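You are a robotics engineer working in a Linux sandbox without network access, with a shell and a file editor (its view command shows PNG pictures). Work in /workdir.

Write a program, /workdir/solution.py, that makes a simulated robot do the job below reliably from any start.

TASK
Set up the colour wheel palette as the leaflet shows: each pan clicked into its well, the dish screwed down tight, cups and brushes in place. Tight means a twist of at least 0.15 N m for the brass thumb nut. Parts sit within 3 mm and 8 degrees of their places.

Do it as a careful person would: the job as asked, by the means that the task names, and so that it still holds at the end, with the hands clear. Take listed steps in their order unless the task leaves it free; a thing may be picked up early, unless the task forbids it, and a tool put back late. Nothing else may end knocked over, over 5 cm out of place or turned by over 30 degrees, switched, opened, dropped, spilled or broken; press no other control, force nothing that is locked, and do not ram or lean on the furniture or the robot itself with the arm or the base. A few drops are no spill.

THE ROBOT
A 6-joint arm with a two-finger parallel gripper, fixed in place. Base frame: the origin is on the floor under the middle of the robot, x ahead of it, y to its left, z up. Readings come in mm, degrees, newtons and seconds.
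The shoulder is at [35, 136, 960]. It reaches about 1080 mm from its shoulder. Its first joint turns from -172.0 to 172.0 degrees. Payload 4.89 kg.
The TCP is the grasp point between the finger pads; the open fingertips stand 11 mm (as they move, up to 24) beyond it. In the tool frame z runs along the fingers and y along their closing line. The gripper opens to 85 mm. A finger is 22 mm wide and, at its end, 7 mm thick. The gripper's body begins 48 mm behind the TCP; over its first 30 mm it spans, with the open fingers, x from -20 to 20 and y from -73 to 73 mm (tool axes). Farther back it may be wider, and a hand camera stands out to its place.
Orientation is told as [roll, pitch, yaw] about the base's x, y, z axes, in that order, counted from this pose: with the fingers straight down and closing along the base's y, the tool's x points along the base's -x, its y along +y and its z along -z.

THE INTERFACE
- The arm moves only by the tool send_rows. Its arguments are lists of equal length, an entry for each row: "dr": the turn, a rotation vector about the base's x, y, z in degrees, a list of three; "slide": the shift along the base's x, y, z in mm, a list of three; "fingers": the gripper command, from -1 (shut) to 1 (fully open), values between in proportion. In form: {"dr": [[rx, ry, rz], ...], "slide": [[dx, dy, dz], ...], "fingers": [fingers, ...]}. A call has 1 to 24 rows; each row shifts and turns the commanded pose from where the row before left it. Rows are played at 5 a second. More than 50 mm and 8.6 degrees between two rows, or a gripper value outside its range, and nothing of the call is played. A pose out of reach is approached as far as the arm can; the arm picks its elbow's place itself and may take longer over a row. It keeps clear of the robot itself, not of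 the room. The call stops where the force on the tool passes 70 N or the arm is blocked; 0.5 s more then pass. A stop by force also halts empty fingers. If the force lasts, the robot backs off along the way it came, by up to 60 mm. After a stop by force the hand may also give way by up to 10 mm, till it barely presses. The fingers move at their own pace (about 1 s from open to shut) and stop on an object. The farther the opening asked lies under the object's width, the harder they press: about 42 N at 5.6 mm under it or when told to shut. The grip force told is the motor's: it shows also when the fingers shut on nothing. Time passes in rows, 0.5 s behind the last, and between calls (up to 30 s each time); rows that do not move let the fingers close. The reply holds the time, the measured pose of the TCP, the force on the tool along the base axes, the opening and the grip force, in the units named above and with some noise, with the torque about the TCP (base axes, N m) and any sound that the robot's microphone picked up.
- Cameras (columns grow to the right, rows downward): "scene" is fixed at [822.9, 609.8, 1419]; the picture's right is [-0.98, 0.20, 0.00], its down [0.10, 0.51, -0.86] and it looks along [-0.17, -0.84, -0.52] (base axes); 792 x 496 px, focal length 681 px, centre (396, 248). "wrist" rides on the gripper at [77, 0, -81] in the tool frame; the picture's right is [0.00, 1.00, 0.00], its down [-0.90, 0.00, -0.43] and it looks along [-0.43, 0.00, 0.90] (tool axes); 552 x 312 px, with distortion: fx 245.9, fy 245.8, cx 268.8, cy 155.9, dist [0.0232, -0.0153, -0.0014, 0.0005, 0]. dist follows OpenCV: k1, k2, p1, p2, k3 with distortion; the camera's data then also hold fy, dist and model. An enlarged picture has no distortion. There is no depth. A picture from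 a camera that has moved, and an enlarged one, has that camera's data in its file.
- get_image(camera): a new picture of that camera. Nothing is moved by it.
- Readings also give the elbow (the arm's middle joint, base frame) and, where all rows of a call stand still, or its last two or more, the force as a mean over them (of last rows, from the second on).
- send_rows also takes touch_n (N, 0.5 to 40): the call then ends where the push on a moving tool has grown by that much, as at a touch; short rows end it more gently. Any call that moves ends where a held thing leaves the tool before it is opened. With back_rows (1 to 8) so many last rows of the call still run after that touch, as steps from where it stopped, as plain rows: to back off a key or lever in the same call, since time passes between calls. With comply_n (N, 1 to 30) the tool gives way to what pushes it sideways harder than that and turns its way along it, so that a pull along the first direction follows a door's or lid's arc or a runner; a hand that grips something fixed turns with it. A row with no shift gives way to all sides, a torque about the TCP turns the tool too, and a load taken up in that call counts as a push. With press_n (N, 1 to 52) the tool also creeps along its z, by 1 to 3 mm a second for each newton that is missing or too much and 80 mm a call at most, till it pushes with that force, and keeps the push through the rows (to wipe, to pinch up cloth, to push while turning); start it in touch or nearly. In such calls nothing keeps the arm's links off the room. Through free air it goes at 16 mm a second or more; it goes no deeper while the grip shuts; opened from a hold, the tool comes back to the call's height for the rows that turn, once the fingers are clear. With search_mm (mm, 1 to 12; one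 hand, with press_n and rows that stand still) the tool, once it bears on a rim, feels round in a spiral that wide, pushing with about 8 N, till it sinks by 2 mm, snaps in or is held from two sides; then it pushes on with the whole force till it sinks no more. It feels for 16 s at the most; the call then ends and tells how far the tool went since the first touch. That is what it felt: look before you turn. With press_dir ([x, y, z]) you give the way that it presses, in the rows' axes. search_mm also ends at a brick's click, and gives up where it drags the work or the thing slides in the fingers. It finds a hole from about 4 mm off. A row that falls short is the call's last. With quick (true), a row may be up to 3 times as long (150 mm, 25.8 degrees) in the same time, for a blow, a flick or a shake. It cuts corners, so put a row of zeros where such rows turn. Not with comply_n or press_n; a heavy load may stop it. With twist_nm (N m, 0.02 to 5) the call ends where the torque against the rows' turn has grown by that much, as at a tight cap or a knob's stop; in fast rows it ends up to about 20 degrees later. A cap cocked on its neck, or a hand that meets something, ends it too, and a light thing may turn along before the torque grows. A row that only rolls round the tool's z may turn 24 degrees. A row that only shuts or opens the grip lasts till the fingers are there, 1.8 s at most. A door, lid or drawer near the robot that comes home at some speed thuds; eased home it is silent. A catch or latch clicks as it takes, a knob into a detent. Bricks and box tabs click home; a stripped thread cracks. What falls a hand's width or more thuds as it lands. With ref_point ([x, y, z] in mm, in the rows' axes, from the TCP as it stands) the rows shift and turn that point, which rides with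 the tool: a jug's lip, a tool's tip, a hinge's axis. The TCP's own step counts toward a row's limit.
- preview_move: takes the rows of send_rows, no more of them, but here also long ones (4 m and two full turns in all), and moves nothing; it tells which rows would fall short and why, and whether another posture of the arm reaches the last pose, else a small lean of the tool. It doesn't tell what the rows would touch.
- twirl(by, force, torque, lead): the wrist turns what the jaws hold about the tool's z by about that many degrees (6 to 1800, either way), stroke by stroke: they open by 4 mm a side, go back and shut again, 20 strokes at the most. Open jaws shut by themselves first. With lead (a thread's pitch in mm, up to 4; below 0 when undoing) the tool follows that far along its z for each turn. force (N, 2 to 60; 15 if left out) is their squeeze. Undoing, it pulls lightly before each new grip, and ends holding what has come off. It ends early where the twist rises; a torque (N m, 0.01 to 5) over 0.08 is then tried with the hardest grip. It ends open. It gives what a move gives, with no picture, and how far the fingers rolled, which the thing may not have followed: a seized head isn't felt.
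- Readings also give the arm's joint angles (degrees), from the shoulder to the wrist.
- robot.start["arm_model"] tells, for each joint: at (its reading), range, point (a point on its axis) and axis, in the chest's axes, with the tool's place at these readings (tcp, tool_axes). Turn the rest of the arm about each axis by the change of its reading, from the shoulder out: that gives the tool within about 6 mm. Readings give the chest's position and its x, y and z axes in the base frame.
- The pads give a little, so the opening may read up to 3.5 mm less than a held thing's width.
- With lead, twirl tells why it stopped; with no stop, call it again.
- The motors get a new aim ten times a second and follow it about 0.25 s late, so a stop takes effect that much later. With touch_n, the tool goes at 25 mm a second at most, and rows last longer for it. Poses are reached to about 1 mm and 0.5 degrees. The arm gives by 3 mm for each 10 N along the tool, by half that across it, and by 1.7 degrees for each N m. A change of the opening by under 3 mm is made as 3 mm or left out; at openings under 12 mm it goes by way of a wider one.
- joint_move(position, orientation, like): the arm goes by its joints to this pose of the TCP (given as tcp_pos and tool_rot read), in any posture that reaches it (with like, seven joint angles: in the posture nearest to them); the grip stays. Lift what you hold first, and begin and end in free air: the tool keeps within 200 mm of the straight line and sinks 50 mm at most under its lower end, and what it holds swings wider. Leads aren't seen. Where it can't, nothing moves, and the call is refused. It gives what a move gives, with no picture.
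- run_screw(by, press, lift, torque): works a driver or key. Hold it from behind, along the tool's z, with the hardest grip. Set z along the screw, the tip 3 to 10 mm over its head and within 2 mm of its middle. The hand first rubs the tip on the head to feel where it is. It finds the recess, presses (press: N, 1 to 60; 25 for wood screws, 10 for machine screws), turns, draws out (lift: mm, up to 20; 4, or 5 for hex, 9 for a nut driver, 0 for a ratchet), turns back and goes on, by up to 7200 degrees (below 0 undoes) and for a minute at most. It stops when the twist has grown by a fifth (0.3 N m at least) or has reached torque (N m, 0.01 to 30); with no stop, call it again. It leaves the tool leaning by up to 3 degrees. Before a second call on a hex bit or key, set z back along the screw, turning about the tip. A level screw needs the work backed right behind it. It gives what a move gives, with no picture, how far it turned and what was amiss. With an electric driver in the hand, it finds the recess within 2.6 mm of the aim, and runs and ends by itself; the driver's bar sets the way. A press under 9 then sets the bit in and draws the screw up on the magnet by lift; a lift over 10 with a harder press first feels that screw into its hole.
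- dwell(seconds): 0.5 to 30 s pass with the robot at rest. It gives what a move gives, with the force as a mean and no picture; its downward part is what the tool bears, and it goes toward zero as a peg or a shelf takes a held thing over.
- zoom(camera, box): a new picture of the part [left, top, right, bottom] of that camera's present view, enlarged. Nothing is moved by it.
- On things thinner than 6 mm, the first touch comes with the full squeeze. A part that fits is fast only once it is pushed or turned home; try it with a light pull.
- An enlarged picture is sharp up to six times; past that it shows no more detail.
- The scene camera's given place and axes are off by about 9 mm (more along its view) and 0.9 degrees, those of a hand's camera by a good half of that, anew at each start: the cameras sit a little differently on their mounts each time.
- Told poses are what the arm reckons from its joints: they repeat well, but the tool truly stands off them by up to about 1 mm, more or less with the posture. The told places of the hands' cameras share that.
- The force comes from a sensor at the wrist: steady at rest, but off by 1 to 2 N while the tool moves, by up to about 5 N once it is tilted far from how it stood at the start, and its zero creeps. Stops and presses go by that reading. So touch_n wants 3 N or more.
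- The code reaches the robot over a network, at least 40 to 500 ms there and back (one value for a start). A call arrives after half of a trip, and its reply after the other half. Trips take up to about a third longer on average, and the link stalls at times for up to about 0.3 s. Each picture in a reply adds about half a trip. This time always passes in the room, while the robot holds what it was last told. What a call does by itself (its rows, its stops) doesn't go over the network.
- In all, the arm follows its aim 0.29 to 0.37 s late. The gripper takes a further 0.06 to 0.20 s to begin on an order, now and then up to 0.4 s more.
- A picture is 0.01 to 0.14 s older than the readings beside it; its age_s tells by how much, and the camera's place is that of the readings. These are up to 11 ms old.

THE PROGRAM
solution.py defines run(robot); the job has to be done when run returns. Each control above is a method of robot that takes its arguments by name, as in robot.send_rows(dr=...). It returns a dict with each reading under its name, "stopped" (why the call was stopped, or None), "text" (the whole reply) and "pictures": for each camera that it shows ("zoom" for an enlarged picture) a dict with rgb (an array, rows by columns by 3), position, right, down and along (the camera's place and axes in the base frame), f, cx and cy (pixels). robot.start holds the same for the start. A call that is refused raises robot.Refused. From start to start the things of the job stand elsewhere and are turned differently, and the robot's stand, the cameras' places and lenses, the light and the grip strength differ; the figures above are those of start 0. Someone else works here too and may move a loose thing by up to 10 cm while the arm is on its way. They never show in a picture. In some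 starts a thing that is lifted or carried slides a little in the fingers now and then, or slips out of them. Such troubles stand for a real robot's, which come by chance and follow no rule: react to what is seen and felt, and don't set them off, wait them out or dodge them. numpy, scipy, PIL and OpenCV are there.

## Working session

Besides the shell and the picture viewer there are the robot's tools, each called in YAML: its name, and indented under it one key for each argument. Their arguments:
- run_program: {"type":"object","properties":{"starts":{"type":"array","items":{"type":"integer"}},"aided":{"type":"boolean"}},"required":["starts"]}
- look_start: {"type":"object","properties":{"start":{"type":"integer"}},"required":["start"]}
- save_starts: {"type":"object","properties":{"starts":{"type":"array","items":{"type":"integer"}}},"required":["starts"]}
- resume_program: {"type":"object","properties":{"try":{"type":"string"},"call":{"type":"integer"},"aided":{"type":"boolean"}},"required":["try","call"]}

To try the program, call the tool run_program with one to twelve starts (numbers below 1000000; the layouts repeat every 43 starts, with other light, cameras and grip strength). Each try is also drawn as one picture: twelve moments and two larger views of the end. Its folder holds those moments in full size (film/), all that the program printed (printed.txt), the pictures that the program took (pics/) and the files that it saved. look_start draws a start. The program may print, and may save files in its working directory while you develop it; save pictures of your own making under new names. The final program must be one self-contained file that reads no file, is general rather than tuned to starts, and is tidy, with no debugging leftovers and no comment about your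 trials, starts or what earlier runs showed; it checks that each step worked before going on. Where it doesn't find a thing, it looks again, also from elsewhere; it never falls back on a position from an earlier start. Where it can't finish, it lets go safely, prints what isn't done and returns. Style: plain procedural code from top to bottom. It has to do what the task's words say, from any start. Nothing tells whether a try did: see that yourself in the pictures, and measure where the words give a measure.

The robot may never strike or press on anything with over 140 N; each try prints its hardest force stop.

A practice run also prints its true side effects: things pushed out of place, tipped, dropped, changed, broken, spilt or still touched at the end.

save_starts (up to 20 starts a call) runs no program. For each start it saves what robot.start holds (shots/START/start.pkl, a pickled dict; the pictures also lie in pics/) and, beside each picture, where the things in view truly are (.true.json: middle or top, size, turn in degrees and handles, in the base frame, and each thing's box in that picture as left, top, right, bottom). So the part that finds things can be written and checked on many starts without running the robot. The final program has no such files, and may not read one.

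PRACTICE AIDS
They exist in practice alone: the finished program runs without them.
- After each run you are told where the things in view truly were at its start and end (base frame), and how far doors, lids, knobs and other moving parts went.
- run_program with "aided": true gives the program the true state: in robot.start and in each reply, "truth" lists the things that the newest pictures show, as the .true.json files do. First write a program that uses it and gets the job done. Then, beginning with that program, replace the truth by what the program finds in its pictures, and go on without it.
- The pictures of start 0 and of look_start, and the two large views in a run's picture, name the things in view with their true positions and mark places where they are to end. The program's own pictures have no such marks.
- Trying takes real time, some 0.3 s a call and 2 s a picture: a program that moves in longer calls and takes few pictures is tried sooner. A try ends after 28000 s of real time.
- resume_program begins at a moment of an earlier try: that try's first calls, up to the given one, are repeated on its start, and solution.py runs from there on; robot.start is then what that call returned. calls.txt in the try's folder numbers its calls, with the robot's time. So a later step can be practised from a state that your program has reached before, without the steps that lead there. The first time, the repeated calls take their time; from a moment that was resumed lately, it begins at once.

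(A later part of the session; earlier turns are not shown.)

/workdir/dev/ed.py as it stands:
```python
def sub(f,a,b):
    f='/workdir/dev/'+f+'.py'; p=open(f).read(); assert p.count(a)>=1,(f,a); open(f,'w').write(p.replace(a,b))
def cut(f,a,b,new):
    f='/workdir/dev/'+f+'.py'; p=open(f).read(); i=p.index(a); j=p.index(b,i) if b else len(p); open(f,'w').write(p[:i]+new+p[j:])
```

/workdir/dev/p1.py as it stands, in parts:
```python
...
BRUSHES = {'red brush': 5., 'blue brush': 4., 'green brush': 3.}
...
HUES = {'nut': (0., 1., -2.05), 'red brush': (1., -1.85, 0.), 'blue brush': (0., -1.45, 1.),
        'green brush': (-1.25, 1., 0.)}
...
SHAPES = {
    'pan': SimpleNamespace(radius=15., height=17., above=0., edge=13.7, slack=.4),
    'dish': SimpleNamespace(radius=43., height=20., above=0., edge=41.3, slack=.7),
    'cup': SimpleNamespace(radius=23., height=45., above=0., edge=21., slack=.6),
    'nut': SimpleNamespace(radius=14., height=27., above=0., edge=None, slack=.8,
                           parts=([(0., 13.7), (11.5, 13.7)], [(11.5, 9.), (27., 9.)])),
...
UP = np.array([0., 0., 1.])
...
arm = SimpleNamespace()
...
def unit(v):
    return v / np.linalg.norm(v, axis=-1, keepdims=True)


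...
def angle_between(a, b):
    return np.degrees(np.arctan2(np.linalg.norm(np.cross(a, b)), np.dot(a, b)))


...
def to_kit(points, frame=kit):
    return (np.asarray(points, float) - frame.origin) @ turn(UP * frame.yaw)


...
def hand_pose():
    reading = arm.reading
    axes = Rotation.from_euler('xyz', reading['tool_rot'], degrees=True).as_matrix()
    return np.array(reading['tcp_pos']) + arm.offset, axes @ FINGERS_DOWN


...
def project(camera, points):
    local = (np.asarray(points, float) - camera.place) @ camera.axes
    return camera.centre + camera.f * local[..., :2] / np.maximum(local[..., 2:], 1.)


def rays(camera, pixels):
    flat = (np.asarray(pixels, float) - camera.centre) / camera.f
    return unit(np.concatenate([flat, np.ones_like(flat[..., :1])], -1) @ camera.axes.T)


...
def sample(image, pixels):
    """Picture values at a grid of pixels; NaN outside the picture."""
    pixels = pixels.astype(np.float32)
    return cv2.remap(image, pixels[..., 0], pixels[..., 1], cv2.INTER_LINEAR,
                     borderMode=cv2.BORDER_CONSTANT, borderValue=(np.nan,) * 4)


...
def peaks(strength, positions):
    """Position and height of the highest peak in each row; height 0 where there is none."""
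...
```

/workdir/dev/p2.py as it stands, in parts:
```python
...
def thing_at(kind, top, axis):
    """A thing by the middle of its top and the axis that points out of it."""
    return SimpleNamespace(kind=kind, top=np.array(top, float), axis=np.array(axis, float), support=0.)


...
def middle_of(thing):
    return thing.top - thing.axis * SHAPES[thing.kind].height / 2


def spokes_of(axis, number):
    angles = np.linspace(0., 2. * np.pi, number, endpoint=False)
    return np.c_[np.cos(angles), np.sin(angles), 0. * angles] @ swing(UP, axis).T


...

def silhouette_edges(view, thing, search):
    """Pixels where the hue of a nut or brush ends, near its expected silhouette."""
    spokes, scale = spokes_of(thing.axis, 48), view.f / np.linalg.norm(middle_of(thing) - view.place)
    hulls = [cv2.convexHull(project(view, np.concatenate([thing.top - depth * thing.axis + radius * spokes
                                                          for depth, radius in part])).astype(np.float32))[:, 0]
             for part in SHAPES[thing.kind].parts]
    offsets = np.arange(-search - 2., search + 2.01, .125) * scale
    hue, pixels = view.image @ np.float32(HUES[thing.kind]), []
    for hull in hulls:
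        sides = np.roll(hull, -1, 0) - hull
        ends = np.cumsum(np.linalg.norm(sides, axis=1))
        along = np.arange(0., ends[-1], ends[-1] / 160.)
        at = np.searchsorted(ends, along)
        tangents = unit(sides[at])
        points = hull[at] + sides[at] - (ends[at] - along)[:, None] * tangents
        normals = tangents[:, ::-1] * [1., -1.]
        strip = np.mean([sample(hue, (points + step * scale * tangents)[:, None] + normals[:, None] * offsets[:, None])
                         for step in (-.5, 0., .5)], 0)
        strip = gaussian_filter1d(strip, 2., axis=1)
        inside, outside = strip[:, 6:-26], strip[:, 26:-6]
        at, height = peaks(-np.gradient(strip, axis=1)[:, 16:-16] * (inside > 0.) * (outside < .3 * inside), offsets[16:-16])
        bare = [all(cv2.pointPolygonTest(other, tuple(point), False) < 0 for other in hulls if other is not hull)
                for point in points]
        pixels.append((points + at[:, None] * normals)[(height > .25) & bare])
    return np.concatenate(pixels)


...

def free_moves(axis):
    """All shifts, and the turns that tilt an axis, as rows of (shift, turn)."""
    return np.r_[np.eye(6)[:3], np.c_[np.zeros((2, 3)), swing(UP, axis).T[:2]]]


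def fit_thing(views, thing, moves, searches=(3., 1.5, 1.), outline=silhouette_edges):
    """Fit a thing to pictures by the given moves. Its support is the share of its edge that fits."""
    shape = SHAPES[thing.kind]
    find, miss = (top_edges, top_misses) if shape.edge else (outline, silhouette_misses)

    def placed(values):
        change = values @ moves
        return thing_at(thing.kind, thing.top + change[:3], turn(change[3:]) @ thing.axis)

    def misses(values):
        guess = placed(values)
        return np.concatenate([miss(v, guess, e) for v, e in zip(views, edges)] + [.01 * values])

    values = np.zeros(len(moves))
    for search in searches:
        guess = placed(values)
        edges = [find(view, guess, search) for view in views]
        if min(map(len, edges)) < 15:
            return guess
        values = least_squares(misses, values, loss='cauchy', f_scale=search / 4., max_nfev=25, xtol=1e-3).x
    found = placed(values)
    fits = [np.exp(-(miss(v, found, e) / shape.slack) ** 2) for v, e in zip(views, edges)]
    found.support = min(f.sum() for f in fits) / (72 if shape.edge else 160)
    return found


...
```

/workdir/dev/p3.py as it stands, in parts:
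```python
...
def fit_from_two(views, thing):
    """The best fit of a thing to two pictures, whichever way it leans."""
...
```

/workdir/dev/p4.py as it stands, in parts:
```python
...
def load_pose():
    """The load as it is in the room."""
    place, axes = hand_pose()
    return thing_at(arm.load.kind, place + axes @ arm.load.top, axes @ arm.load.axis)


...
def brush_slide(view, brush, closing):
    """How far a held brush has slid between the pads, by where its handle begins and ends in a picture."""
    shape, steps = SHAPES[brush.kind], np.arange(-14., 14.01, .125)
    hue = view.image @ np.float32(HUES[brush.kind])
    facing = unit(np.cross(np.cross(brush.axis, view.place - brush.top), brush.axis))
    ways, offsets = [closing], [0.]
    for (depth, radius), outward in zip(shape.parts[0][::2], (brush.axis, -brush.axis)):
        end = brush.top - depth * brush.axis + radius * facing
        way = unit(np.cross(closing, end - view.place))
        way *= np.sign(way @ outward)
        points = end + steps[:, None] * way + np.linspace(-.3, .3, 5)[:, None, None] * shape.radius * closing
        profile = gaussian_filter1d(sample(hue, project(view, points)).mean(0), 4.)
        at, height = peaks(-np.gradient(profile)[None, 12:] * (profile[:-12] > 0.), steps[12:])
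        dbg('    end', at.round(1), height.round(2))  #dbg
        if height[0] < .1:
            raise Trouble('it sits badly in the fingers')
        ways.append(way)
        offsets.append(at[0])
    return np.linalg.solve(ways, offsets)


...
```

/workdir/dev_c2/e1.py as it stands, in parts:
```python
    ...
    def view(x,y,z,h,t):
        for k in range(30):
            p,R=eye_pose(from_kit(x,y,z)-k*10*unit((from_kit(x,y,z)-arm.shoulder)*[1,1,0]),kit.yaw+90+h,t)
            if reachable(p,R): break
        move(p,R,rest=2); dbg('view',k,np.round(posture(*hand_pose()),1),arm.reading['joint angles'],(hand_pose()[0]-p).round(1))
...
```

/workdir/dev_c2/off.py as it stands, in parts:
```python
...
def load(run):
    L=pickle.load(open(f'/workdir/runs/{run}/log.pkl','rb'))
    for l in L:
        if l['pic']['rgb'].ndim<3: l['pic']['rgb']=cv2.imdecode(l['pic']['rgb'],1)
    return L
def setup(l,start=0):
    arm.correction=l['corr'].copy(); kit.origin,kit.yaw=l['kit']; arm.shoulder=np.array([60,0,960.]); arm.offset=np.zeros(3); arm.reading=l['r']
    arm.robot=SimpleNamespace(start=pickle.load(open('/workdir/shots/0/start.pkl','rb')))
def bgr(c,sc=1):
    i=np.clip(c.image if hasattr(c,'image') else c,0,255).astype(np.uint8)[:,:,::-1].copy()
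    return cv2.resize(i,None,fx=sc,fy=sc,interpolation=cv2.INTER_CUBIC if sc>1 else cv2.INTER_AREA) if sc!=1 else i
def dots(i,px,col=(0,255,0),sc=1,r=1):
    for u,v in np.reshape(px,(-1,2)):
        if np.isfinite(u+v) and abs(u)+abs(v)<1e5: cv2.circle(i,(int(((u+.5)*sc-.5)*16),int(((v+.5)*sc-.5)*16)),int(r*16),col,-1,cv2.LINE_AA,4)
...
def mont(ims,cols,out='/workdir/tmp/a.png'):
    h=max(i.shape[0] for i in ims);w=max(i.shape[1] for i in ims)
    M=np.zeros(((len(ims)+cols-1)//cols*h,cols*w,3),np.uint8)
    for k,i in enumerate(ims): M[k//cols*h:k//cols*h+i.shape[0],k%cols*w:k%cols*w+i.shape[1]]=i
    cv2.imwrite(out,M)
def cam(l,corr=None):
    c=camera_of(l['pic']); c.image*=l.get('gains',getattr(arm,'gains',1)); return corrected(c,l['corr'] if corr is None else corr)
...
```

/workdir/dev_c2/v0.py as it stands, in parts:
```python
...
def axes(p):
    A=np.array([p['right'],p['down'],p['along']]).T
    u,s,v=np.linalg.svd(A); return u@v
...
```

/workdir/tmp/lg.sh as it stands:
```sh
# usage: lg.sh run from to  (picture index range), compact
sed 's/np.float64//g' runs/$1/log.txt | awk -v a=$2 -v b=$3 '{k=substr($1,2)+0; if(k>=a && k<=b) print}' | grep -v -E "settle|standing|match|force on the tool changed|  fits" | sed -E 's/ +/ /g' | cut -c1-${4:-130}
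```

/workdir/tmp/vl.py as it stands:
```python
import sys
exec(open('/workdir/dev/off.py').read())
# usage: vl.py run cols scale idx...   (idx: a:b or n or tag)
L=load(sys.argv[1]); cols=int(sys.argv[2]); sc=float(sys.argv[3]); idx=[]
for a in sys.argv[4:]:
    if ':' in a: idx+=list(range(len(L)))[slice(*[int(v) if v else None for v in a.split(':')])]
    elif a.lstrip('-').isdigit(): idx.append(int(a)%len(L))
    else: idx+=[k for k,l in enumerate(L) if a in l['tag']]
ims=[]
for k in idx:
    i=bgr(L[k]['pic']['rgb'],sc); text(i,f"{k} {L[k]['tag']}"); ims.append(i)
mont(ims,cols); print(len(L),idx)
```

View /workdir/start0/pics/000_scene.png

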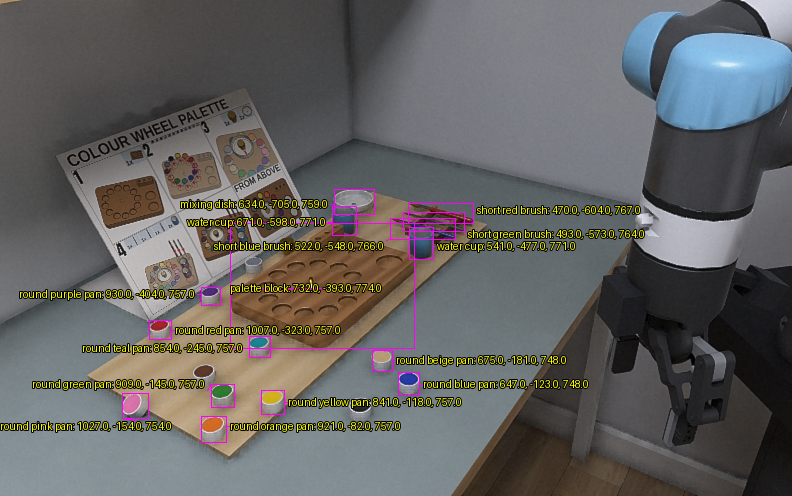

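```bash
cd /workdir && sh tmp/lg.sh 014_start2 155 245 170; python3 tmp/vl.py 014_start2 3 1 216 227 238 161 162 163 164 173 174
```

```text
[156 463] two [0.77, 0.77, 0.26]
[156 463] inspect dish [351.3 139.9 768.4] tilt 1 sup 0.77
[156 463] pick dish lean 0 tilt 1 at [376. 109. 784.] stretch 722 roll -150
[157 466] still [ 0.1 -0.2 0. ] 0.54
[158 476] slide [-0. 0. -0.3] 0.9
[158 481] lower dish [ 0.1 0.1 -0.1] False [0.2, 1.1, -1.5]
[160 485] inspect dish [-40.4 -0.7 797. ] tilt 0 sup 0.97
[160 485] DONE dish 0.8
[163 491] two [0.67, 0.67, 0.46, 0.32, 0.64, 0.44, 0.36, 0.46, 0.29]
[163 491] inspect nut [ 71.9 138.3 775.8] tilt 2 sup 0.67
[163 491] pick nut lean 0 tilt 2 at [ 72. 138. 789.] stretch 734 roll -119
[164 495] still [0. 0.8 0. ] 0.5
[165 504] slide [0. 0. 4.4] 0.0
[165 507] lower nut [-0.3 0.2 3.3] False [-0.8, -0.1, 0.2]
[166 508] slide [ 0. 0. -1.2] 0.0
[166 514] lower nut [-0.3 -0.1 3.5] False [-2.4, -1.3, 0.2]
[167 516] slide [ 0. 0. -1.4] 0.0
[167 522] lower nut [-0.1 -1.4 7.7] False [-0.2, -0.1, 0.2]
[168 523] slide [ 0. 0. -5.1] 0.0
[168 527] lower nut [0.2 0. 4.3] False [-0.7, 0.2, -1.2]
[169 528] slide [0. 0. 0.2] 0.0
[169 531] lower nut [-0.1 -0.2 4.2] False [-0.2, 0.9, 0.0]
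[170 532] slide [0. 0. 0.1] 0.0
[170 535] lower nut [-0.1 -0.8 4.5] False [-0.4, 0.3, -0.4]
[171 536] slide [0. 0. 0.2] 0.0
[171 539] lower nut [-0.2 0.1 2.4] False [-0.5, 0.2, -0.1]
[171 540] TROUBLE nut it doesn't go in
[172 544] aside nut [ -40. -160. 767.]
[175 556] two [0.4, 0.4, 0.17, 0.16, 0.24, 0.27, 0.13, 0.24, 0.2]
[175 556] inspect nut [ -45.5 -162.2 770.3] tilt 3 sup 0.4
[181 563] block [ 697. -355.3 0. -134.68 -3.41 -0.29 4.12 0.45 -0.41 -0.01] inl 139 140
[181 563] pick nut lean 0 tilt 3 at [ -45. -161. 783.] stretch 489 roll 12
[182 566] still [-2.4 -0.3 0. ] 0.51
[182 566] TROUBLE nut it has moved
[185 574] two [0.51, 0.52, 0.4, 0.28, 0.32, 0.52, 0.27, 0.29, 0.27]
[185 574] inspect nut [ -42.2 -159.9 766.3] tilt 8 sup 0.52
[185 574] pick nut lean 0 tilt 8 at [ -42. -162. 779.] stretch 451 roll 112
[186 577] still [-0.3 0.1 0. ] 0.62
[187 585] slide [0. 0. 0.8] 0.0
[187 588] lower nut [-0.3 0.2 5.2] False [-0.4, 0.5, -0.2]
[188 589] slide [ 0. 0. -0.] 0.0
[188 592] lower nut [ 0.1 -0. 4.8] False [-0.5, 0.5, -0.2]
[189 593] slide [0. 0. 0.5] 0.0
[189 596] lower nut [ 0. -0.5 4.8] False [-0.6, 1.2, 0.4]
[190 597] slide [ 0. 0. -0.2] 0.0
[190 600] lower nut [-0.2 0. -1. ] False [0.1, 1.4, -1.3]
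[190 652] twirl 720.0 None [724.6, -326.0, 829.0] [-0.05, 0.03, 0.02]
[190 706] twirl 720.0 None [724.7, -326.2, 824.6] [-0.06, -0.23, 0.01]
[190 759] twirl 720.0 None [724.4, -326.8, 822.0] [-0.15, -0.03, -0.01]
[190 784] twirl 60.0 the twist at the wrist rose to the torque asked for [724.6, -325.9, 822.7] [-0.04, -0.18, 0.01]
[193 792] two [0.53, 0.53, 0.34, 0.28, 0.27, 0.24, 0.21, 0.32, 0.32]
[193 792] inspect nut [-39.8 -0.5 808.4] tilt 5 sup 0.53
[199 798] block [ 696.84 -355.53 0. -134.67 -3.41 -0.29 4.12 0.45 -0.41 -0.01] inl 139 141
[199 798] DONE nut 1.8
[201 801] inspect rear cup [196.8 5.6 794. ] tilt 0 sup 0.98
[201 801] pick rear cup lean 0 tilt 0 at [197. 6. 796.] stretch 601 roll -11
[202 804] still [ 0.2 -0.2 0. ] 0.97
[203 811] slide [0. 0. 0.2] 0.0
[203 818] lower rear cup [-0.6 0.2 -0. ] False [0.0, 0.1, 0.9]
[205 822] inspect rear cup [ 99.9 -4.4 816. ] tilt 0 sup 0.97
[205 822] DONE rear cup 0.4
[206 825] note 2 cup [ 133. -200. 785.] 0.68 None
[207 825] not there front cup
[209 827] inspect front cup [ 133.2 -199.6 785. ] tilt 0 sup 0.97
[209 827] pick front cup lean 0 tilt 0 at [ 133. -200. 787.] stretch 395 roll -8
[210 830] still [-0.2 -0.1 0. ] 0.96
[211 838] slide [0. 0. 0.7] 0.0
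[211 841] lower front cup [ 0.5 -0.6 0.1] False [-1.0, 0.0, -0.2]
[213 846] inspect front cup [ 99.5 -65.8 816. ] tilt 0 sup 0.97
[213 846] DONE front cup 0.5
[216 853] two [0.71]
[216 853] inspect red brush [335.5 -13.1 766.1] tilt 90 sup 0.71
[216 853] pick red brush lean 60 tilt 30 at [335. -36. 780.] stretch 706 roll -17
[217 857] still [ 0.3 -0.4 0. ] 0.66
[218 867] end [0.7] [0.]
[218 867] TROUBLE red brush it sits badly in the fingers
[218 867] aside red brush [336. -13. 766.]
[221 884] two [0.71]
[221 884] inspect red brush [335.2 -11.4 765.9] tilt 90 sup 0.71
[227 888] block [ 696.71 -355.47 0. -134.65 -3.41 -0.29 4.12 0.45 -0.41 -0.01] inl 110 110
[227 888] pick red brush lean 70 tilt 20 at [335. -37. 781.] stretch 662 roll -19
[228 892] still [ 0.2 -0.4 0. ] 0.68
[229 902] end [1.1] [0.]
[229 902] TROUBLE red brush it sits badly in the fingers
[229 902] aside red brush [336. -13. 766.]
[232 919] two [0.68]
[232 919] inspect red brush [335.3 -12.5 766.3] tilt 90 sup 0.68
[238 923] block [ 696.74 -355.54 0. -134.67 -3.41 -0.29 4.12 0.45 -0.41 -0.01] inl 109 110
[238 923] pick red brush lean 60 tilt 30 at [335. -35. 780.] stretch 706 roll -17
[239 927] still [ 0.3 -0.2 0. ] 0.66
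[239 933] travel room 9.7
[240 937] end [0.9] [0.]
[240 937] TROUBLE red brush it sits badly in the fingers
240 [216, 227, 238, 161, 162, 163, 164, 173, 174]
```

View /workdir/tmp/a.png

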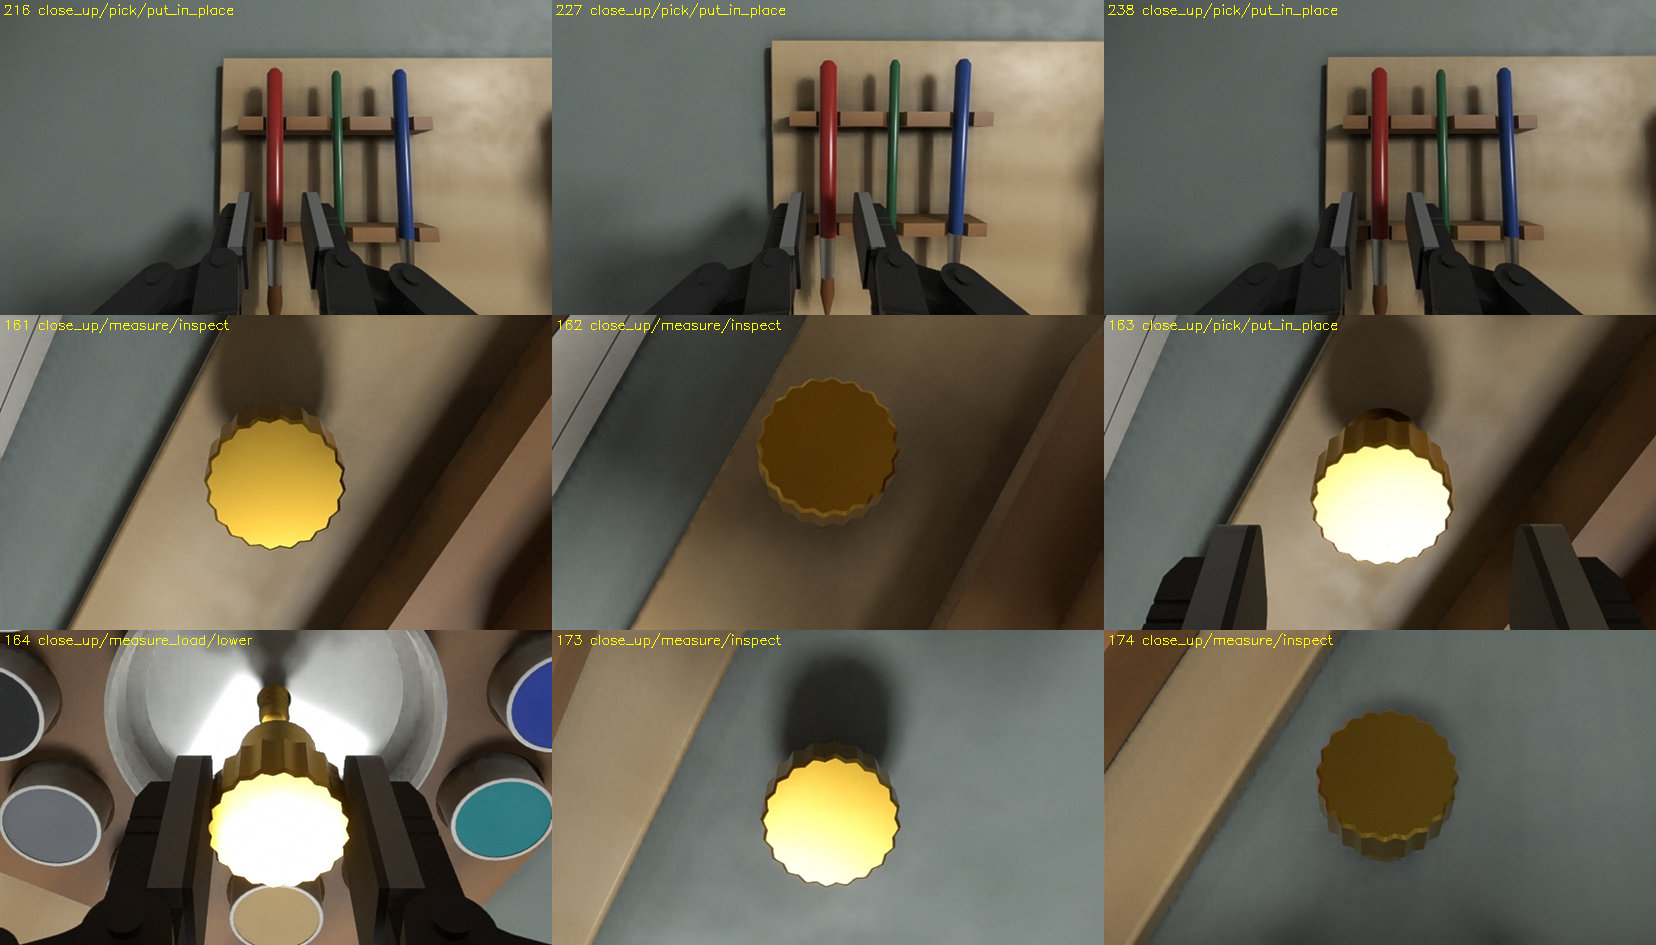

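```bash
cd /workdir && python3 tmp/vl.py 014_start2 3 1 217 228 239 165 168 186 191 192 183; cp tmp/a.png tmp/b.png; sh tmp/lg.sh 014_start14 140 260 170
```

```text
240 [217, 228, 239, 165, 168, 186, 191, 192, 183]
[141 291] inspect blue pan [-336.3 -83.4 766. ] tilt 0 sup 1.0
[141 291] pick blue pan lean 0 tilt 0 at [-336. -83. 781.] stretch 676 roll 28
[142 293] still [-0.2 -0.2 0. ] 0.92
[143 302] slide [ 0. 0. -0.3] 0.0
[143 307] lower blue pan [-0.3 0.3 4.6] False [-0.1, -0.5, -0.2]
[143 308] press {'press_n': 24.0} [-0.6 0.2 3.2] False [-9.0, 4.9, 22.7]
[143 312] ['heard: snap']
[143 312] STOP stopped in row 3: it sank and bears again, or is held from two sides; [615.9, -343.9, 801.6]
[143 312] press {'press_n': 24.0, 'search_mm': 3.0} [-1.1 0.5 -0.5] True [0.6, -1.3, 1.9]
[145 316] inspect blue pan [ -1.6 -66.2 788. ] tilt 0 sup 1.0
[151 319] block [ 660.61 -391.27 0. -135.02 0.68 0.88 -13.13 -0.23 0.35 0.4 ] inl 137 141
[151 319] DONE blue pan 1.6
[153 323] inspect teal pan [-189.9 116.1 766. ] tilt 0 sup 1.0
[153 323] pick teal pan lean 0 tilt 0 at [-190. 116. 781.] stretch 777 roll 54
[154 324] still [0.1 0.1 0. ] 0.93
[155 333] slide [0. 0. 0.1] 0.0
[155 339] lower teal pan [0. 0.2 4.7] False [0.0, -0.8, 0.1]
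[155 340] press {'press_n': 24.0} [-0.6 0.4 3.6] False [-8.1, 4.6, 22.4]
[155 344] ['heard: snap']
[155 344] STOP stopped in row 3: it sank and bears again, or is held from two sides; [635.6, -309.9, 802.2]
[155 344] press {'press_n': 24.0, 'search_mm': 3.0} [-1. 0.5 -0.1] True [1.3, 0.4, 1.5]
[157 349] inspect teal pan [-39.5 -76.5 788. ] tilt 0 sup 1.0
[163 352] block [ 660.6 -391.14 0. -134.98 0.68 0.88 -13.13 -0.23 0.35 0.4 ] inl 139 141
[163 352] DONE teal pan 1.4
[165 356] inspect green pan [-245.9 42.5 766. ] tilt 0 sup 1.0
[165 356] pick green pan lean 0 tilt 0 at [-246. 42. 781.] stretch 734 roll 19
[166 357] still [0. 0. 0.] 0.83
[167 366] slide [0. 0. 0.4] 0.0
[167 368] lower green pan [-0. 0.5 4.7] False [0.0, -0.2, 0.4]
[167 370] ['heard: snap']
[167 370] press {'press_n': 24.0} [-0.5 0.9 0. ] True [-5.6, 3.2, 17.0]
[169 375] inspect green pan [-77.7 -65.8 788. ] tilt 0 sup 1.0
[169 375] DONE green pan 0.8
[171 378] inspect beige pan [-346.9 -7.1 766. ] tilt 0 sup 1.0
[171 378] pick beige pan lean 0 tilt 0 at [-347. -7. 781.] stretch 745 roll -24
[172 380] still [0.2 0.3 0. ] 0.92
[173 388] slide [0. 0. 0.4] 0.0
[173 392] lower beige pan [-0. 0.3 1.3] False [0.1, -0.3, 1.5]
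[173 393] ['heard: snap']
[173 393] press {'press_n': 24.0} [0.3 0.2 0.1] True [-4.5, 4.2, 20.9]
[175 398] inspect beige pan [-105.4 -37.8 788. ] tilt 0 sup 1.0
[175 398] DONE beige pan 0.6
[178 404] two [0.91, 0.91, 0.91]
[178 404] inspect brown pan [-189.7 -118.3 765.1] tilt 0 sup 0.91
[178 404] pick brown pan lean 0 tilt 0 at [-190. -118. 780.] stretch 564 roll -51
[179 406] still [ 0.2 -0.1 0. ] 0.94
[180 414] slide [0. 0. 0.1] 0.0
[180 417] lower brown pan [0.6 0.1 2.8] False [0.3, -0.9, 0.7]
[180 418] ['heard: snap']
[180 418] press {'press_n': 24.0} [ 0.9 0.2 -1.3] True [-1.2, 0.6, 18.1]
[182 424] inspect brown pan [-115.2 -0.3 788. ] tilt 0 sup 1.0
[182 424] DONE brown pan 0.3
[184 426] inspect grey pan [-189.8 44.6 766. ] tilt 0 sup 1.0
[184 426] pick grey pan lean 0 tilt 0 at [-190. 45. 781.] stretch 711 roll -25
[185 428] still [ 0.1 -0.1 0. ] 0.99
[186 435] slide [0. 0. 0.2] 0.0
[186 440] lower grey pan [ 0.3 -0. 1.2] False [-0.1, -0.1, 1.4]
[186 442] ['heard: snap']
[186 442] press {'press_n': 24.0} [ 0.2 -0.3 -0. ] True [-4.5, 3.2, 21.8]
[188 447] inspect grey pan [-105.1 38. 788. ] tilt 0 sup 1.0
[188 447] DONE grey pan 0.6
[190 450] inspect black pan [ -29.3 -183.1 757. ] tilt 0 sup 1.0
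[190 450] pick black pan lean 0 tilt 0 at [ -29. -183. 772.] stretch 434 roll -5
[191 452] still [ 0. -0.4 0. ] 0.96
[192 460] slide [0. 0. 0.1] 0.0
[192 464] lower black pan [ 0.6 -0.6 1.3] False [0.3, -0.3, 1.1]
[192 466] ['heard: snap']
[192 466] press {'press_n': 24.0} [ 0.7 -0.6 -0.1] True [-0.6, 3.0, 19.8]
[194 472] inspect black pan [-77.3 65.6 788. ] tilt 0 sup 1.0
[194 472] DONE black pan 0.7
[197 481] two [0.91, 0.91, 0.34]
[197 481] inspect dish [325.2 156. 769. ] tilt 1 sup 0.91
[197 481] pick dish lean 0 tilt 1 at [332. 117. 784.] stretch 728 roll -122
[198 482] still [-0.7 -0.4 0. ] 0.66
[199 492] slide [ 0. 0. -1.7] 0.3
[199 496] lower dish [ 0. -0.1 -1.8] False [0.8, -0.1, 0.4]
[201 500] inspect dish [-39.7 -0.7 797. ] tilt 0 sup 0.92
[201 500] DONE dish 0.8
[202 503] note nut [ 95. 71. 776.] 0.0 [108. 173. 776.]
[203 506] not there nut
[208 509] note nut [103. 170. 776.] 0.0 None
[211 517] two [0.3, 0.3, 0.36, 0.99, 0.99, 0.43, 0.36, 0.39, 0.37]
[211 517] inspect nut [103.4 184.9 757.5] tilt 67 sup 0.99
[211 517] pick nut lean 80 tilt 13 at [103. 169. 773.] stretch 711 roll -6
[212 524] still [ 1.1 -1.8 0. ] 0.97
[212 524] TROUBLE nut it has moved
[215 533] two [1.0, 0.12, 0.14, 1.0, 1.0, 0.36, 0.38, 0.41, 0.34]
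[215 533] inspect nut [103.9 185.1 757.9] tilt 67 sup 1.0
[215 533] TROUBLE nut the hand has no way to it
[218 541] two [0.99, 0.18, 0.12, 0.99, 0.99, 0.39, 0.4, 0.39, 0.33]
[218 541] inspect nut [104.1 184.8 757.9] tilt 68 sup 0.99
[218 541] pick nut lean 70 tilt 2 at [104. 173. 775.] stretch 757 roll -6
[219 544] still [ 1.3 -0.8 0. ] 1.06
[219 549] TROUBLE nut the hand has no room to put it down
[222 576] two [1.02, 0.27, 0.18, 1.02, 1.02, 0.33, 0.29, 0.38, 0.39]
[222 576] inspect nut [104. 185.6 758.3] tilt 70 sup 1.02
[222 576] pick nut lean 90 tilt 20 at [104. 168. 773.] stretch 682 roll -6
[223 583] still [-0.7 0.2 0. ] 0.86
[223 588] TROUBLE nut the hand has no room to put it down
```

View /workdir/tmp/b.png

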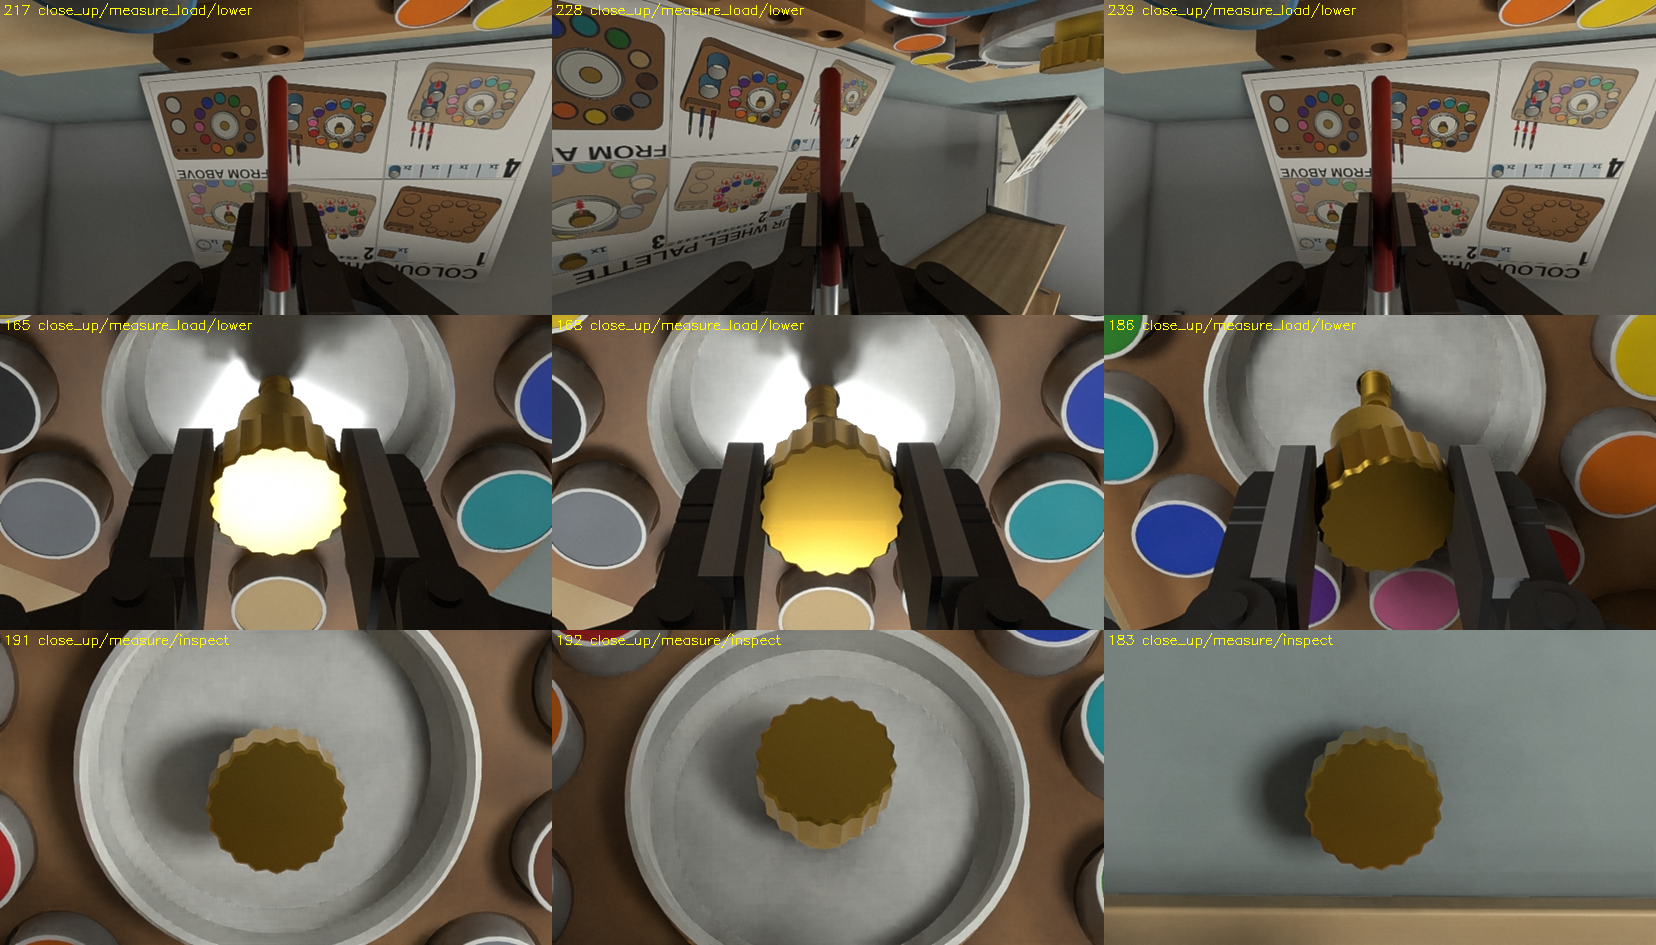

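```bash
cd /workdir && ls runs/*/log.txt; grep -n -E "inspect nut|not there nut" runs/*/log.txt runs/*/printed.txt | sed 's/np.float64//g' | cut -c1-150; cat runs/011_start14/printed.txt | tail -20
```

```text
runs/012_start7/log.txt
runs/013_start7/log.txt
runs/014_start14/log.txt
runs/014_start2/log.txt
runs/013_start7/log.txt:118:[107 235] inspect nut [196.4 116.4 775.8] tilt 0 sup 0.81
runs/013_start7/log.txt:136:[115 440] inspect nut [-40.4  -0.2 808.6] tilt 3 sup 0.56
runs/014_start14/log.txt:250:[203 506] not there nut
runs/014_start14/log.txt:253:[211 517] inspect nut [103.4 184.9 757.5] tilt 67 sup 0.99
runs/014_start14/log.txt:258:[215 533] inspect nut [103.9 185.1 757.9] tilt 67 sup 1.0
runs/014_start14/log.txt:261:[218 541] inspect nut [104.1 184.8 757.9] tilt 68 sup 0.99
runs/014_start14/log.txt:267:[222 576] inspect nut [104.  185.6 758.3] tilt 70 sup 1.02
runs/014_start2/log.txt:224:[163 491] inspect nut [ 71.9 138.3 775.8] tilt 2 sup 0.67
runs/014_start2/log.txt:267:[175 556] inspect nut [ -45.5 -162.2  770.3] tilt 3 sup 0.4
runs/014_start2/log.txt:274:[185 574] inspect nut [ -42.2 -159.9  766.3] tilt 8 sup 0.52
runs/014_start2/log.txt:298:[193 792] inspect nut [-39.8  -0.5 808.4] tilt 5 sup 0.53
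[25 32] block [ 6.6017e+02 -3.7826e+02  0.0000e+00 -1.3325e+02 -3.9300e+00  2.9300e+00
  2.8400e+00 -1.9000e-01  1.4100e+00 -9.2000e-01] inl 251 312
True
real 47
```

```bash
cd /workdir && cp -r dev dev_c3 && cat > tmp/e.py <<'EOF'
exec(open('dev/ed.py').read())
cut('p2','def silhouette_edges','def free_moves','''def outline_of(view, thing):
    """Pixels on the expected silhouette of a nut or brush and round the nut's top, with their outward normals."""
    spokes, parts = spokes_of(thing.axis, 48), list(SHAPES[thing.kind].parts)
    if shows_top(view, thing):
        parts.append(parts[0][:1])
    hulls = [cv2.convexHull(project(view, np.concatenate([thing.top - depth * thing.axis + radius * spokes
                                                          for depth, radius in part])).astype(np.float32))[:, 0]
             for part in parts]
    pixels, normals = [], []
    for part, hull in zip(parts, hulls):
        sides = np.roll(hull, -1, 0) - hull
        ends = np.cumsum(np.linalg.norm(sides, axis=1))
        along = np.arange(160) * ends[-1] / 160.
        at = np.searchsorted(ends, along)
        tangents = unit(sides[at])
        points = hull[at] + sides[at] - (ends[at] - along)[:, None] * tangents
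        inside = np.array([[cv2.pointPolygonTest(other, tuple(point), True) for point in points] for other in hulls])
        keep = inside[0] > 1. if len(part) == 1 else inside.max(0) < .5
        pixels.append(points[keep])
        normals.append(tangents[keep, ::-1] * [1., -1.])
    return np.concatenate(pixels), np.concatenate(normals)


def shows_top(view, thing):
    return thing.kind == 'nut' and unit(view.place - thing.top) @ thing.axis > .3


def silhouette_edges(view, thing, search):
    """Pixels near the expected outline where a brush's hue ends, or where any colour changes at the shiny nut."""
    points, normals = outline_of(view, thing)
    scale = view.f / np.linalg.norm(middle_of(thing) - view.place)
    offsets, tangents = np.arange(-search - 2., search + 2.01, .125), normals[:, ::-1] * [-1., 1.]
    strip = np.mean([sample(view.image, points[:, None] + scale * (step * tangents[:, None] + normals[:, None] * offsets[:, None]))
                     for step in (-.5, 0., .5)], 0)
    strip, offsets = gaussian_filter1d(strip, 2., axis=1), offsets[16:-16]
    if thing.kind in BRUSHES:
        hue = strip @ HUES[thing.kind]
        inside, outside = hue[:, 6:-26], hue[:, 26:-6]
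        strength = -np.gradient(hue, axis=1)[:, 16:-16] * (inside > 0.) * (outside < .3 * inside)
    else:
        slope = np.gradient(np.log(strip + 8.), axis=1)[:, 16:-16]
        strength = 20. * np.linalg.norm(slope - .6 * slope.mean(2, keepdims=True), axis=2)
        shifts = np.stack(np.meshgrid(offsets[::2], offsets[::2]), -1).reshape(-1, 2)
        moved = normals @ shifts[np.hypot(*shifts.T) <= search].T
        votes = np.take_along_axis(np.tanh(np.nan_to_num(strength)), np.rint((moved + search) * 8.).astype(int), 1)
        strength *= np.exp(-(offsets - moved[:, votes.sum(0).argmax(), None]) ** 2)
    at, height = peaks(strength, offsets)
    return (points + scale * at[:, None] * normals)[height > .25]


def silhouette_misses(view, thing, pixels):
    """How far the pixels' rays pass outside a thing, or outside the nut's top if that is nearer."""
    sight, parts = rays(view, pixels), SHAPES[thing.kind].parts
    slant = sight @ thing.axis
    along = unit(thing.axis + 1e-6 - slant[:, None] * sight)
    offset = view.place - thing.top
    ahead, aside = along @ offset, abs(np.cross(sight, along) @ offset)
    angles = np.radians(np.arange(0., 181., 5.))
    lean = np.sqrt(np.maximum(1. - slant ** 2, 0.))[:, None] * np.cos(angles)
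    reach = ahead[:, None] * np.cos(angles) + aside[:, None] * np.sin(angles)

    def outside(part):
        return (reach - np.max([radius * np.sqrt(1. - lean ** 2) - depth * lean for depth, radius in part], 0)).max(1)

    misses = np.min([outside(part) for part in parts], 0)
    rim = outside(parts[0][:1]) if shows_top(view, thing) else misses
    return np.where(abs(rim) < abs(misses), rim, misses)


''')
sub('p2',"""    found.support = min(f.sum() for f in fits) / (72 if shape.edge else 160)""",
"""    found.support = min(f.sum() / (72 if shape.edge else len(outline_of(v, found)[0])) for v, f in zip(views, fits))""")
sub('p4',"peaks(-np.gradient(profile)[None, 12:] * (profile[:-12] > 0.), steps[12:])","peaks(np.nan_to_num(-np.gradient(profile)[None, 12:]) * (profile[:-12] > 0.), steps[12:])")
EOF
python3 tmp/e.py && cat > tmp/n1.py <<'EOF'
exec(open('/workdir/dev/off.py').read())
import time
ims=[]
for run,ks in (('013_start7',[107,115]),('014_start14',[211,215,218]),('014_start2',[163,175,185,193])):
    L=load(run)
    for k in ks:
        l=L[k-1]; setup(l); vars(station).update(l['station'])
        views=[cam(L[k-2]),cam(L[k-1])]
        t=l['things']['nut']; t0=time.time()
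        f=fit_from_two(views,t)
        print(run,k,to_kit(f.top).round(1),round(angle_between(f.axis,UP),1),round(f.support,2),round(time.time()-t0,1))
        for v in views:
            i=bgr(v); dots(i,outline_of(v,f)[0],(0,255,0),1,.6); dots(i,silhouette_edges(v,f,1.),(255,0,255),1,.6); ims.append(i[30:290,130:420])
mont(ims,6)
EOF
python3 tmp/n1.py
```

```text
  two [np.float64(0.91), np.float64(0.91), np.float64(0.57), np.float64(0.31), np.float64(0.28), np.float64(0.19), np.float64(0.29), np.float64(0.37), np.float64(0.27)]
013_start7 107 [196.4 116.5 775.8] 0.3 0.91 1.2
  two [np.float64(0.84), np.float64(0.84), np.float64(0.42), np.float64(0.3), np.float64(0.26), np.float64(0.27), np.float64(0.21), np.float64(0.24), np.float64(0.29)]
013_start7 115 [-40.2  -0.4 809.1] 0.9 0.84 1.2
  two [np.float64(0.68), np.float64(0.68), np.float64(0.63), np.float64(0.72), np.float64(0.72), np.float64(0.55), np.float64(0.35), np.float64(0.45), np.float64(0.47)]
014_start14 211 [103.5 185.  757.2] 67.7 0.72 1.2
  two [np.float64(0.91), np.float64(0.79), np.float64(0.51), np.float64(0.91), np.float64(0.91), np.float64(0.52), np.float64(0.33), np.float64(0.44), np.float64(0.54)]
014_start14 215 [103.9 185.1 757.7] 66.3 0.91 1.1
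  two [np.float64(0.88), np.float64(0.79), np.float64(0.55), np.float64(0.89), np.float64(0.88), np.float64(0.52), np.float64(0.36), np.float64(0.42), np.float64(0.48)]
014_start14 218 [104.2 185.  757.5] 68.2 0.89 1.1
  two [np.float64(0.79), np.float64(0.79), np.float64(0.54), np.float64(0.28), np.float64(0.43), np.float64(0.28), np.float64(0.23), np.float64(0.52), np.float64(0.2)]
014_start2 163 [ 72.1 138.4 775.7] 0.5 0.79 1.3
  two [np.float64(0.89), np.float64(0.9), np.float64(0.29), np.float64(0.23), np.float64(0.35), np.float64(0.23), np.float64(0.32), np.float64(0.07), np.float64(0.29)]
014_start2 175 [ -43.2 -161.3  766.6] 0.3 0.9 1.4
  two [np.float64(0.92), np.float64(0.92), np.float64(0.45), np.float64(0.28), np.float64(0.31), np.float64(0.22), np.float64(0.3), np.float64(0.21), np.float64(0.37)]
014_start2 185 [ -41.9 -159.2  766.3] 0.8 0.92 1.1
  two [np.float64(0.89), np.float64(0.89), np.float64(0.44), np.float64(0.27), np.float64(0.23), np.float64(0.2), np.float64(0.25), np.float64(0.28), np.float64(0.29)]
014_start2 193 [-39.8   0.  808.4] 1.2 0.89 1.1
```

View /workdir/tmp/a.png

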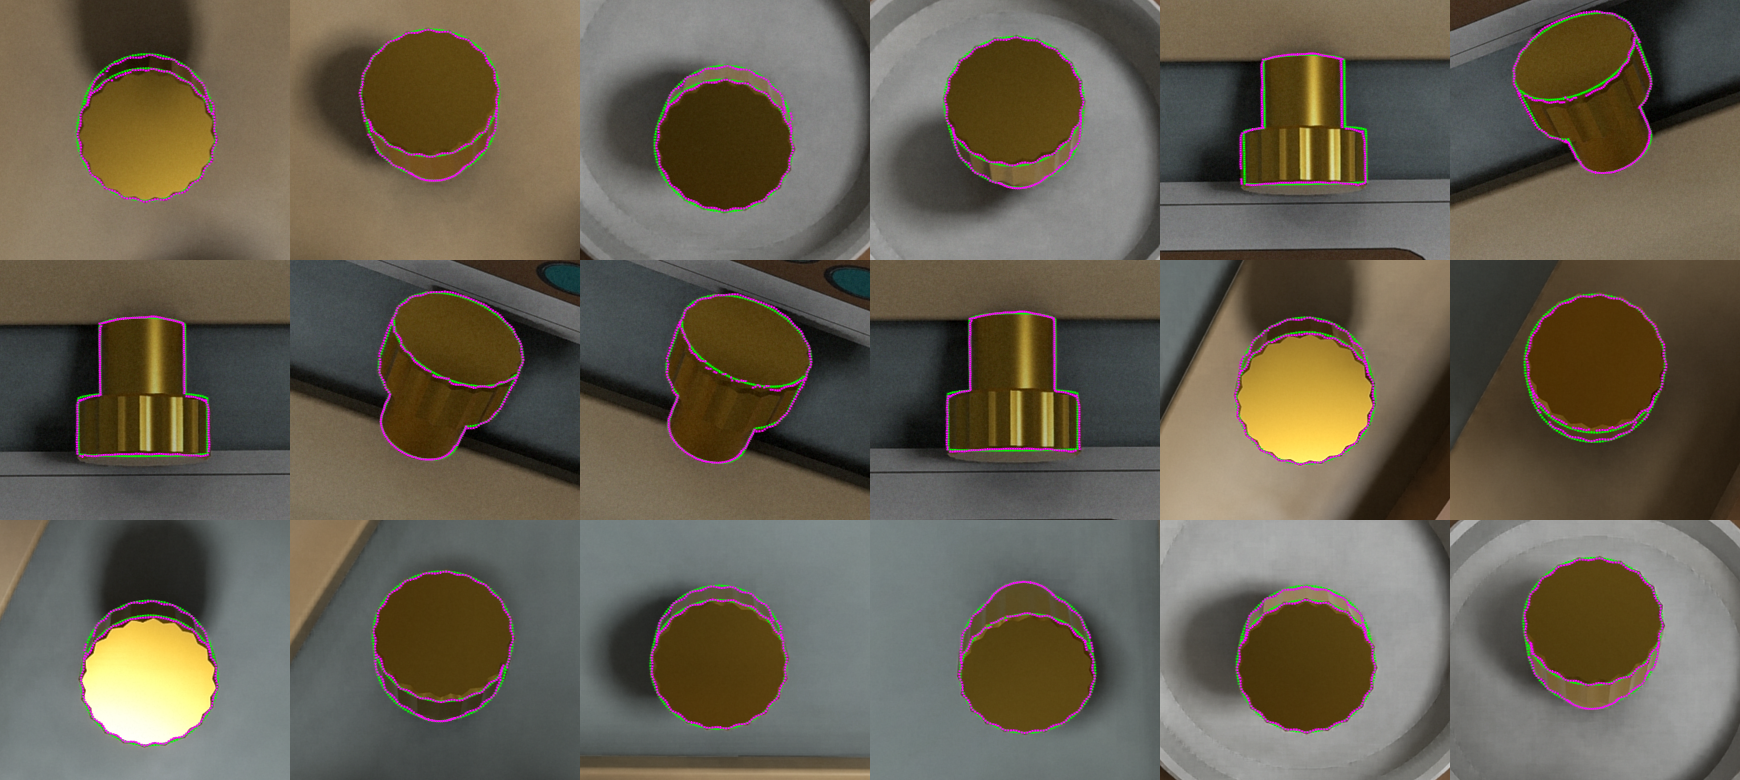

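```bash
cd /workdir && cat > tmp/n2.py <<'EOF'
exec(open('/workdir/dev/off.py').read())
ims=[]
for run in ('013_start7','014_start2'):
    L=load(run)
    for k,l in enumerate(L):
        if 'measure_load' not in l['tag']: continue
        setup(l); arm.offset=l['offset']; arm.load=l['load']; v=cam(l); ld=load_pose(); place,axes=hand_pose()
        if ld.kind=='nut':
            out=[]
            for moves in (np.eye(6)[2:3],np.c_[axes.T[[0,2]],np.zeros((2,3))],np.eye(6)[:3]):
                f=max([fit_thing([v],thing_at('nut',ld.top-d*UP,ld.axis),moves,(2.,1.)) for d in (0,3.5,7,-3.5)],key=lambda f:f.support)
                out+=[((f.top-place)@axes).round(1),round(f.support,2)]
            print(run,k,arm.load.top.round(1),*out)
            i=bgr(v); dots(i,outline_of(v,f)[0],(0,255,0),1,.6); dots(i,silhouette_edges(v,f,1.),(255,0,255),1,.6); ims.append(i[30:290,130:420])
        elif ld.kind in BRUSHES:
            print(run,k,ld.kind,brush_slide(v,ld,axes[:,1]).round(1))
mont(ims[:12],6)
EOF
python3 tmp/n2.py
```

```text
013_start7 108 [ 0.2  0.  12.9] [ 0.2  0.  13.4] 0.84 [-0.6  0.  14.3] 0.85 [-1.4 -0.4 15.3] 0.89
    end [1.1] [6.49]
    end [-0.2] [10.57]
013_start7 131 red brush [-1.2  0.   0.7]
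    end [-0.1] [1.84]
    end [-0.5] [0.37]
013_start7 145 blue brush [0.  0.8 0.2]
    end [0.3] [2.19]
    end [-0.6] [3.01]
013_start7 186 green brush [ 0.4 -0.   0.4]
014_start2 164 [-0.5  0.  12.6] [-0.5 -0.  12.3] 0.88 [-1.1 -0.  13.1] 0.89 [-1.7  0.3 13.8] 0.94
014_start2 165 [-0.5 -0.   8.2] [-0.5 -0.  11.7] 0.82 [-1.9 -0.  13.3] 0.86 [-2.1  0.3 13.6] 0.9
014_start2 166 [-0.5 -0.   8.2] [-0.5  0.  12. ] 0.77 [-1.2  0.  12.7] 0.78 [-2.1  0.5 13.8] 0.89
014_start2 167 [-0.5 -0.   8.2] [-0.5 -0.  12.8] 0.56 [-1.  -0.  13.3] 0.57 [-1.5 -0.4 13.9] 0.64
014_start2 168 [-0.5 -0.  13.4] [-0.5 -0.  12.4] 0.59 [-0.7 -0.  12.6] 0.6 [-1.1  0.3 13.2] 0.61
014_start2 169 [-0.5 -0.  13.4] [-0.5 -0.  12.6] 0.6 [-1.8 -0.  13.9] 0.6 [-2.2  0.3 14.4] 0.62
014_start2 170 [-0.5 -0.  13.4] [-0.5  0.  12.3] 0.62 [-1.3  0.  13.2] 0.63 [-1.8  0.2 13.8] 0.64
014_start2 186 [ 0.6  0.  12.8] [ 0.6  0.  12.1] 0.62 [ 1.5  0.  11. ] 0.74 [-1.3  0.8 14. ] 0.77
014_start2 187 [ 0.6  0.  12.8] [ 0.6  0.  12.6] 0.76 [-1.   0.  14.3] 0.79 [-1.1  0.2 14.5] 0.78
014_start2 188 [ 0.6  0.  12.8] [ 0.6  0.  12.1] 0.75 [ 0.1  0.  12.6] 0.73 [-1.1  0.5 14. ] 0.78
014_start2 189 [ 0.6  0.  12.8] [ 0.6  0.  13. ] 0.63 [ 1.3  0.  12.1] 0.63 [-0.7  0.7 14.4] 0.78
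    end [0.7] [8.94]
    end [0.8] [11.76]
014_start2 217 red brush [-1.1  1.6 -0.1]
    end [1.1] [6.05]
    end [0.7] [11.71]
014_start2 228 red brush [-2.2  0.2 -0.1]
    end [0.9] [9.31]
    end [0.1] [12.88]
014_start2 239 red brush [-0.7  1.   0.4]
```

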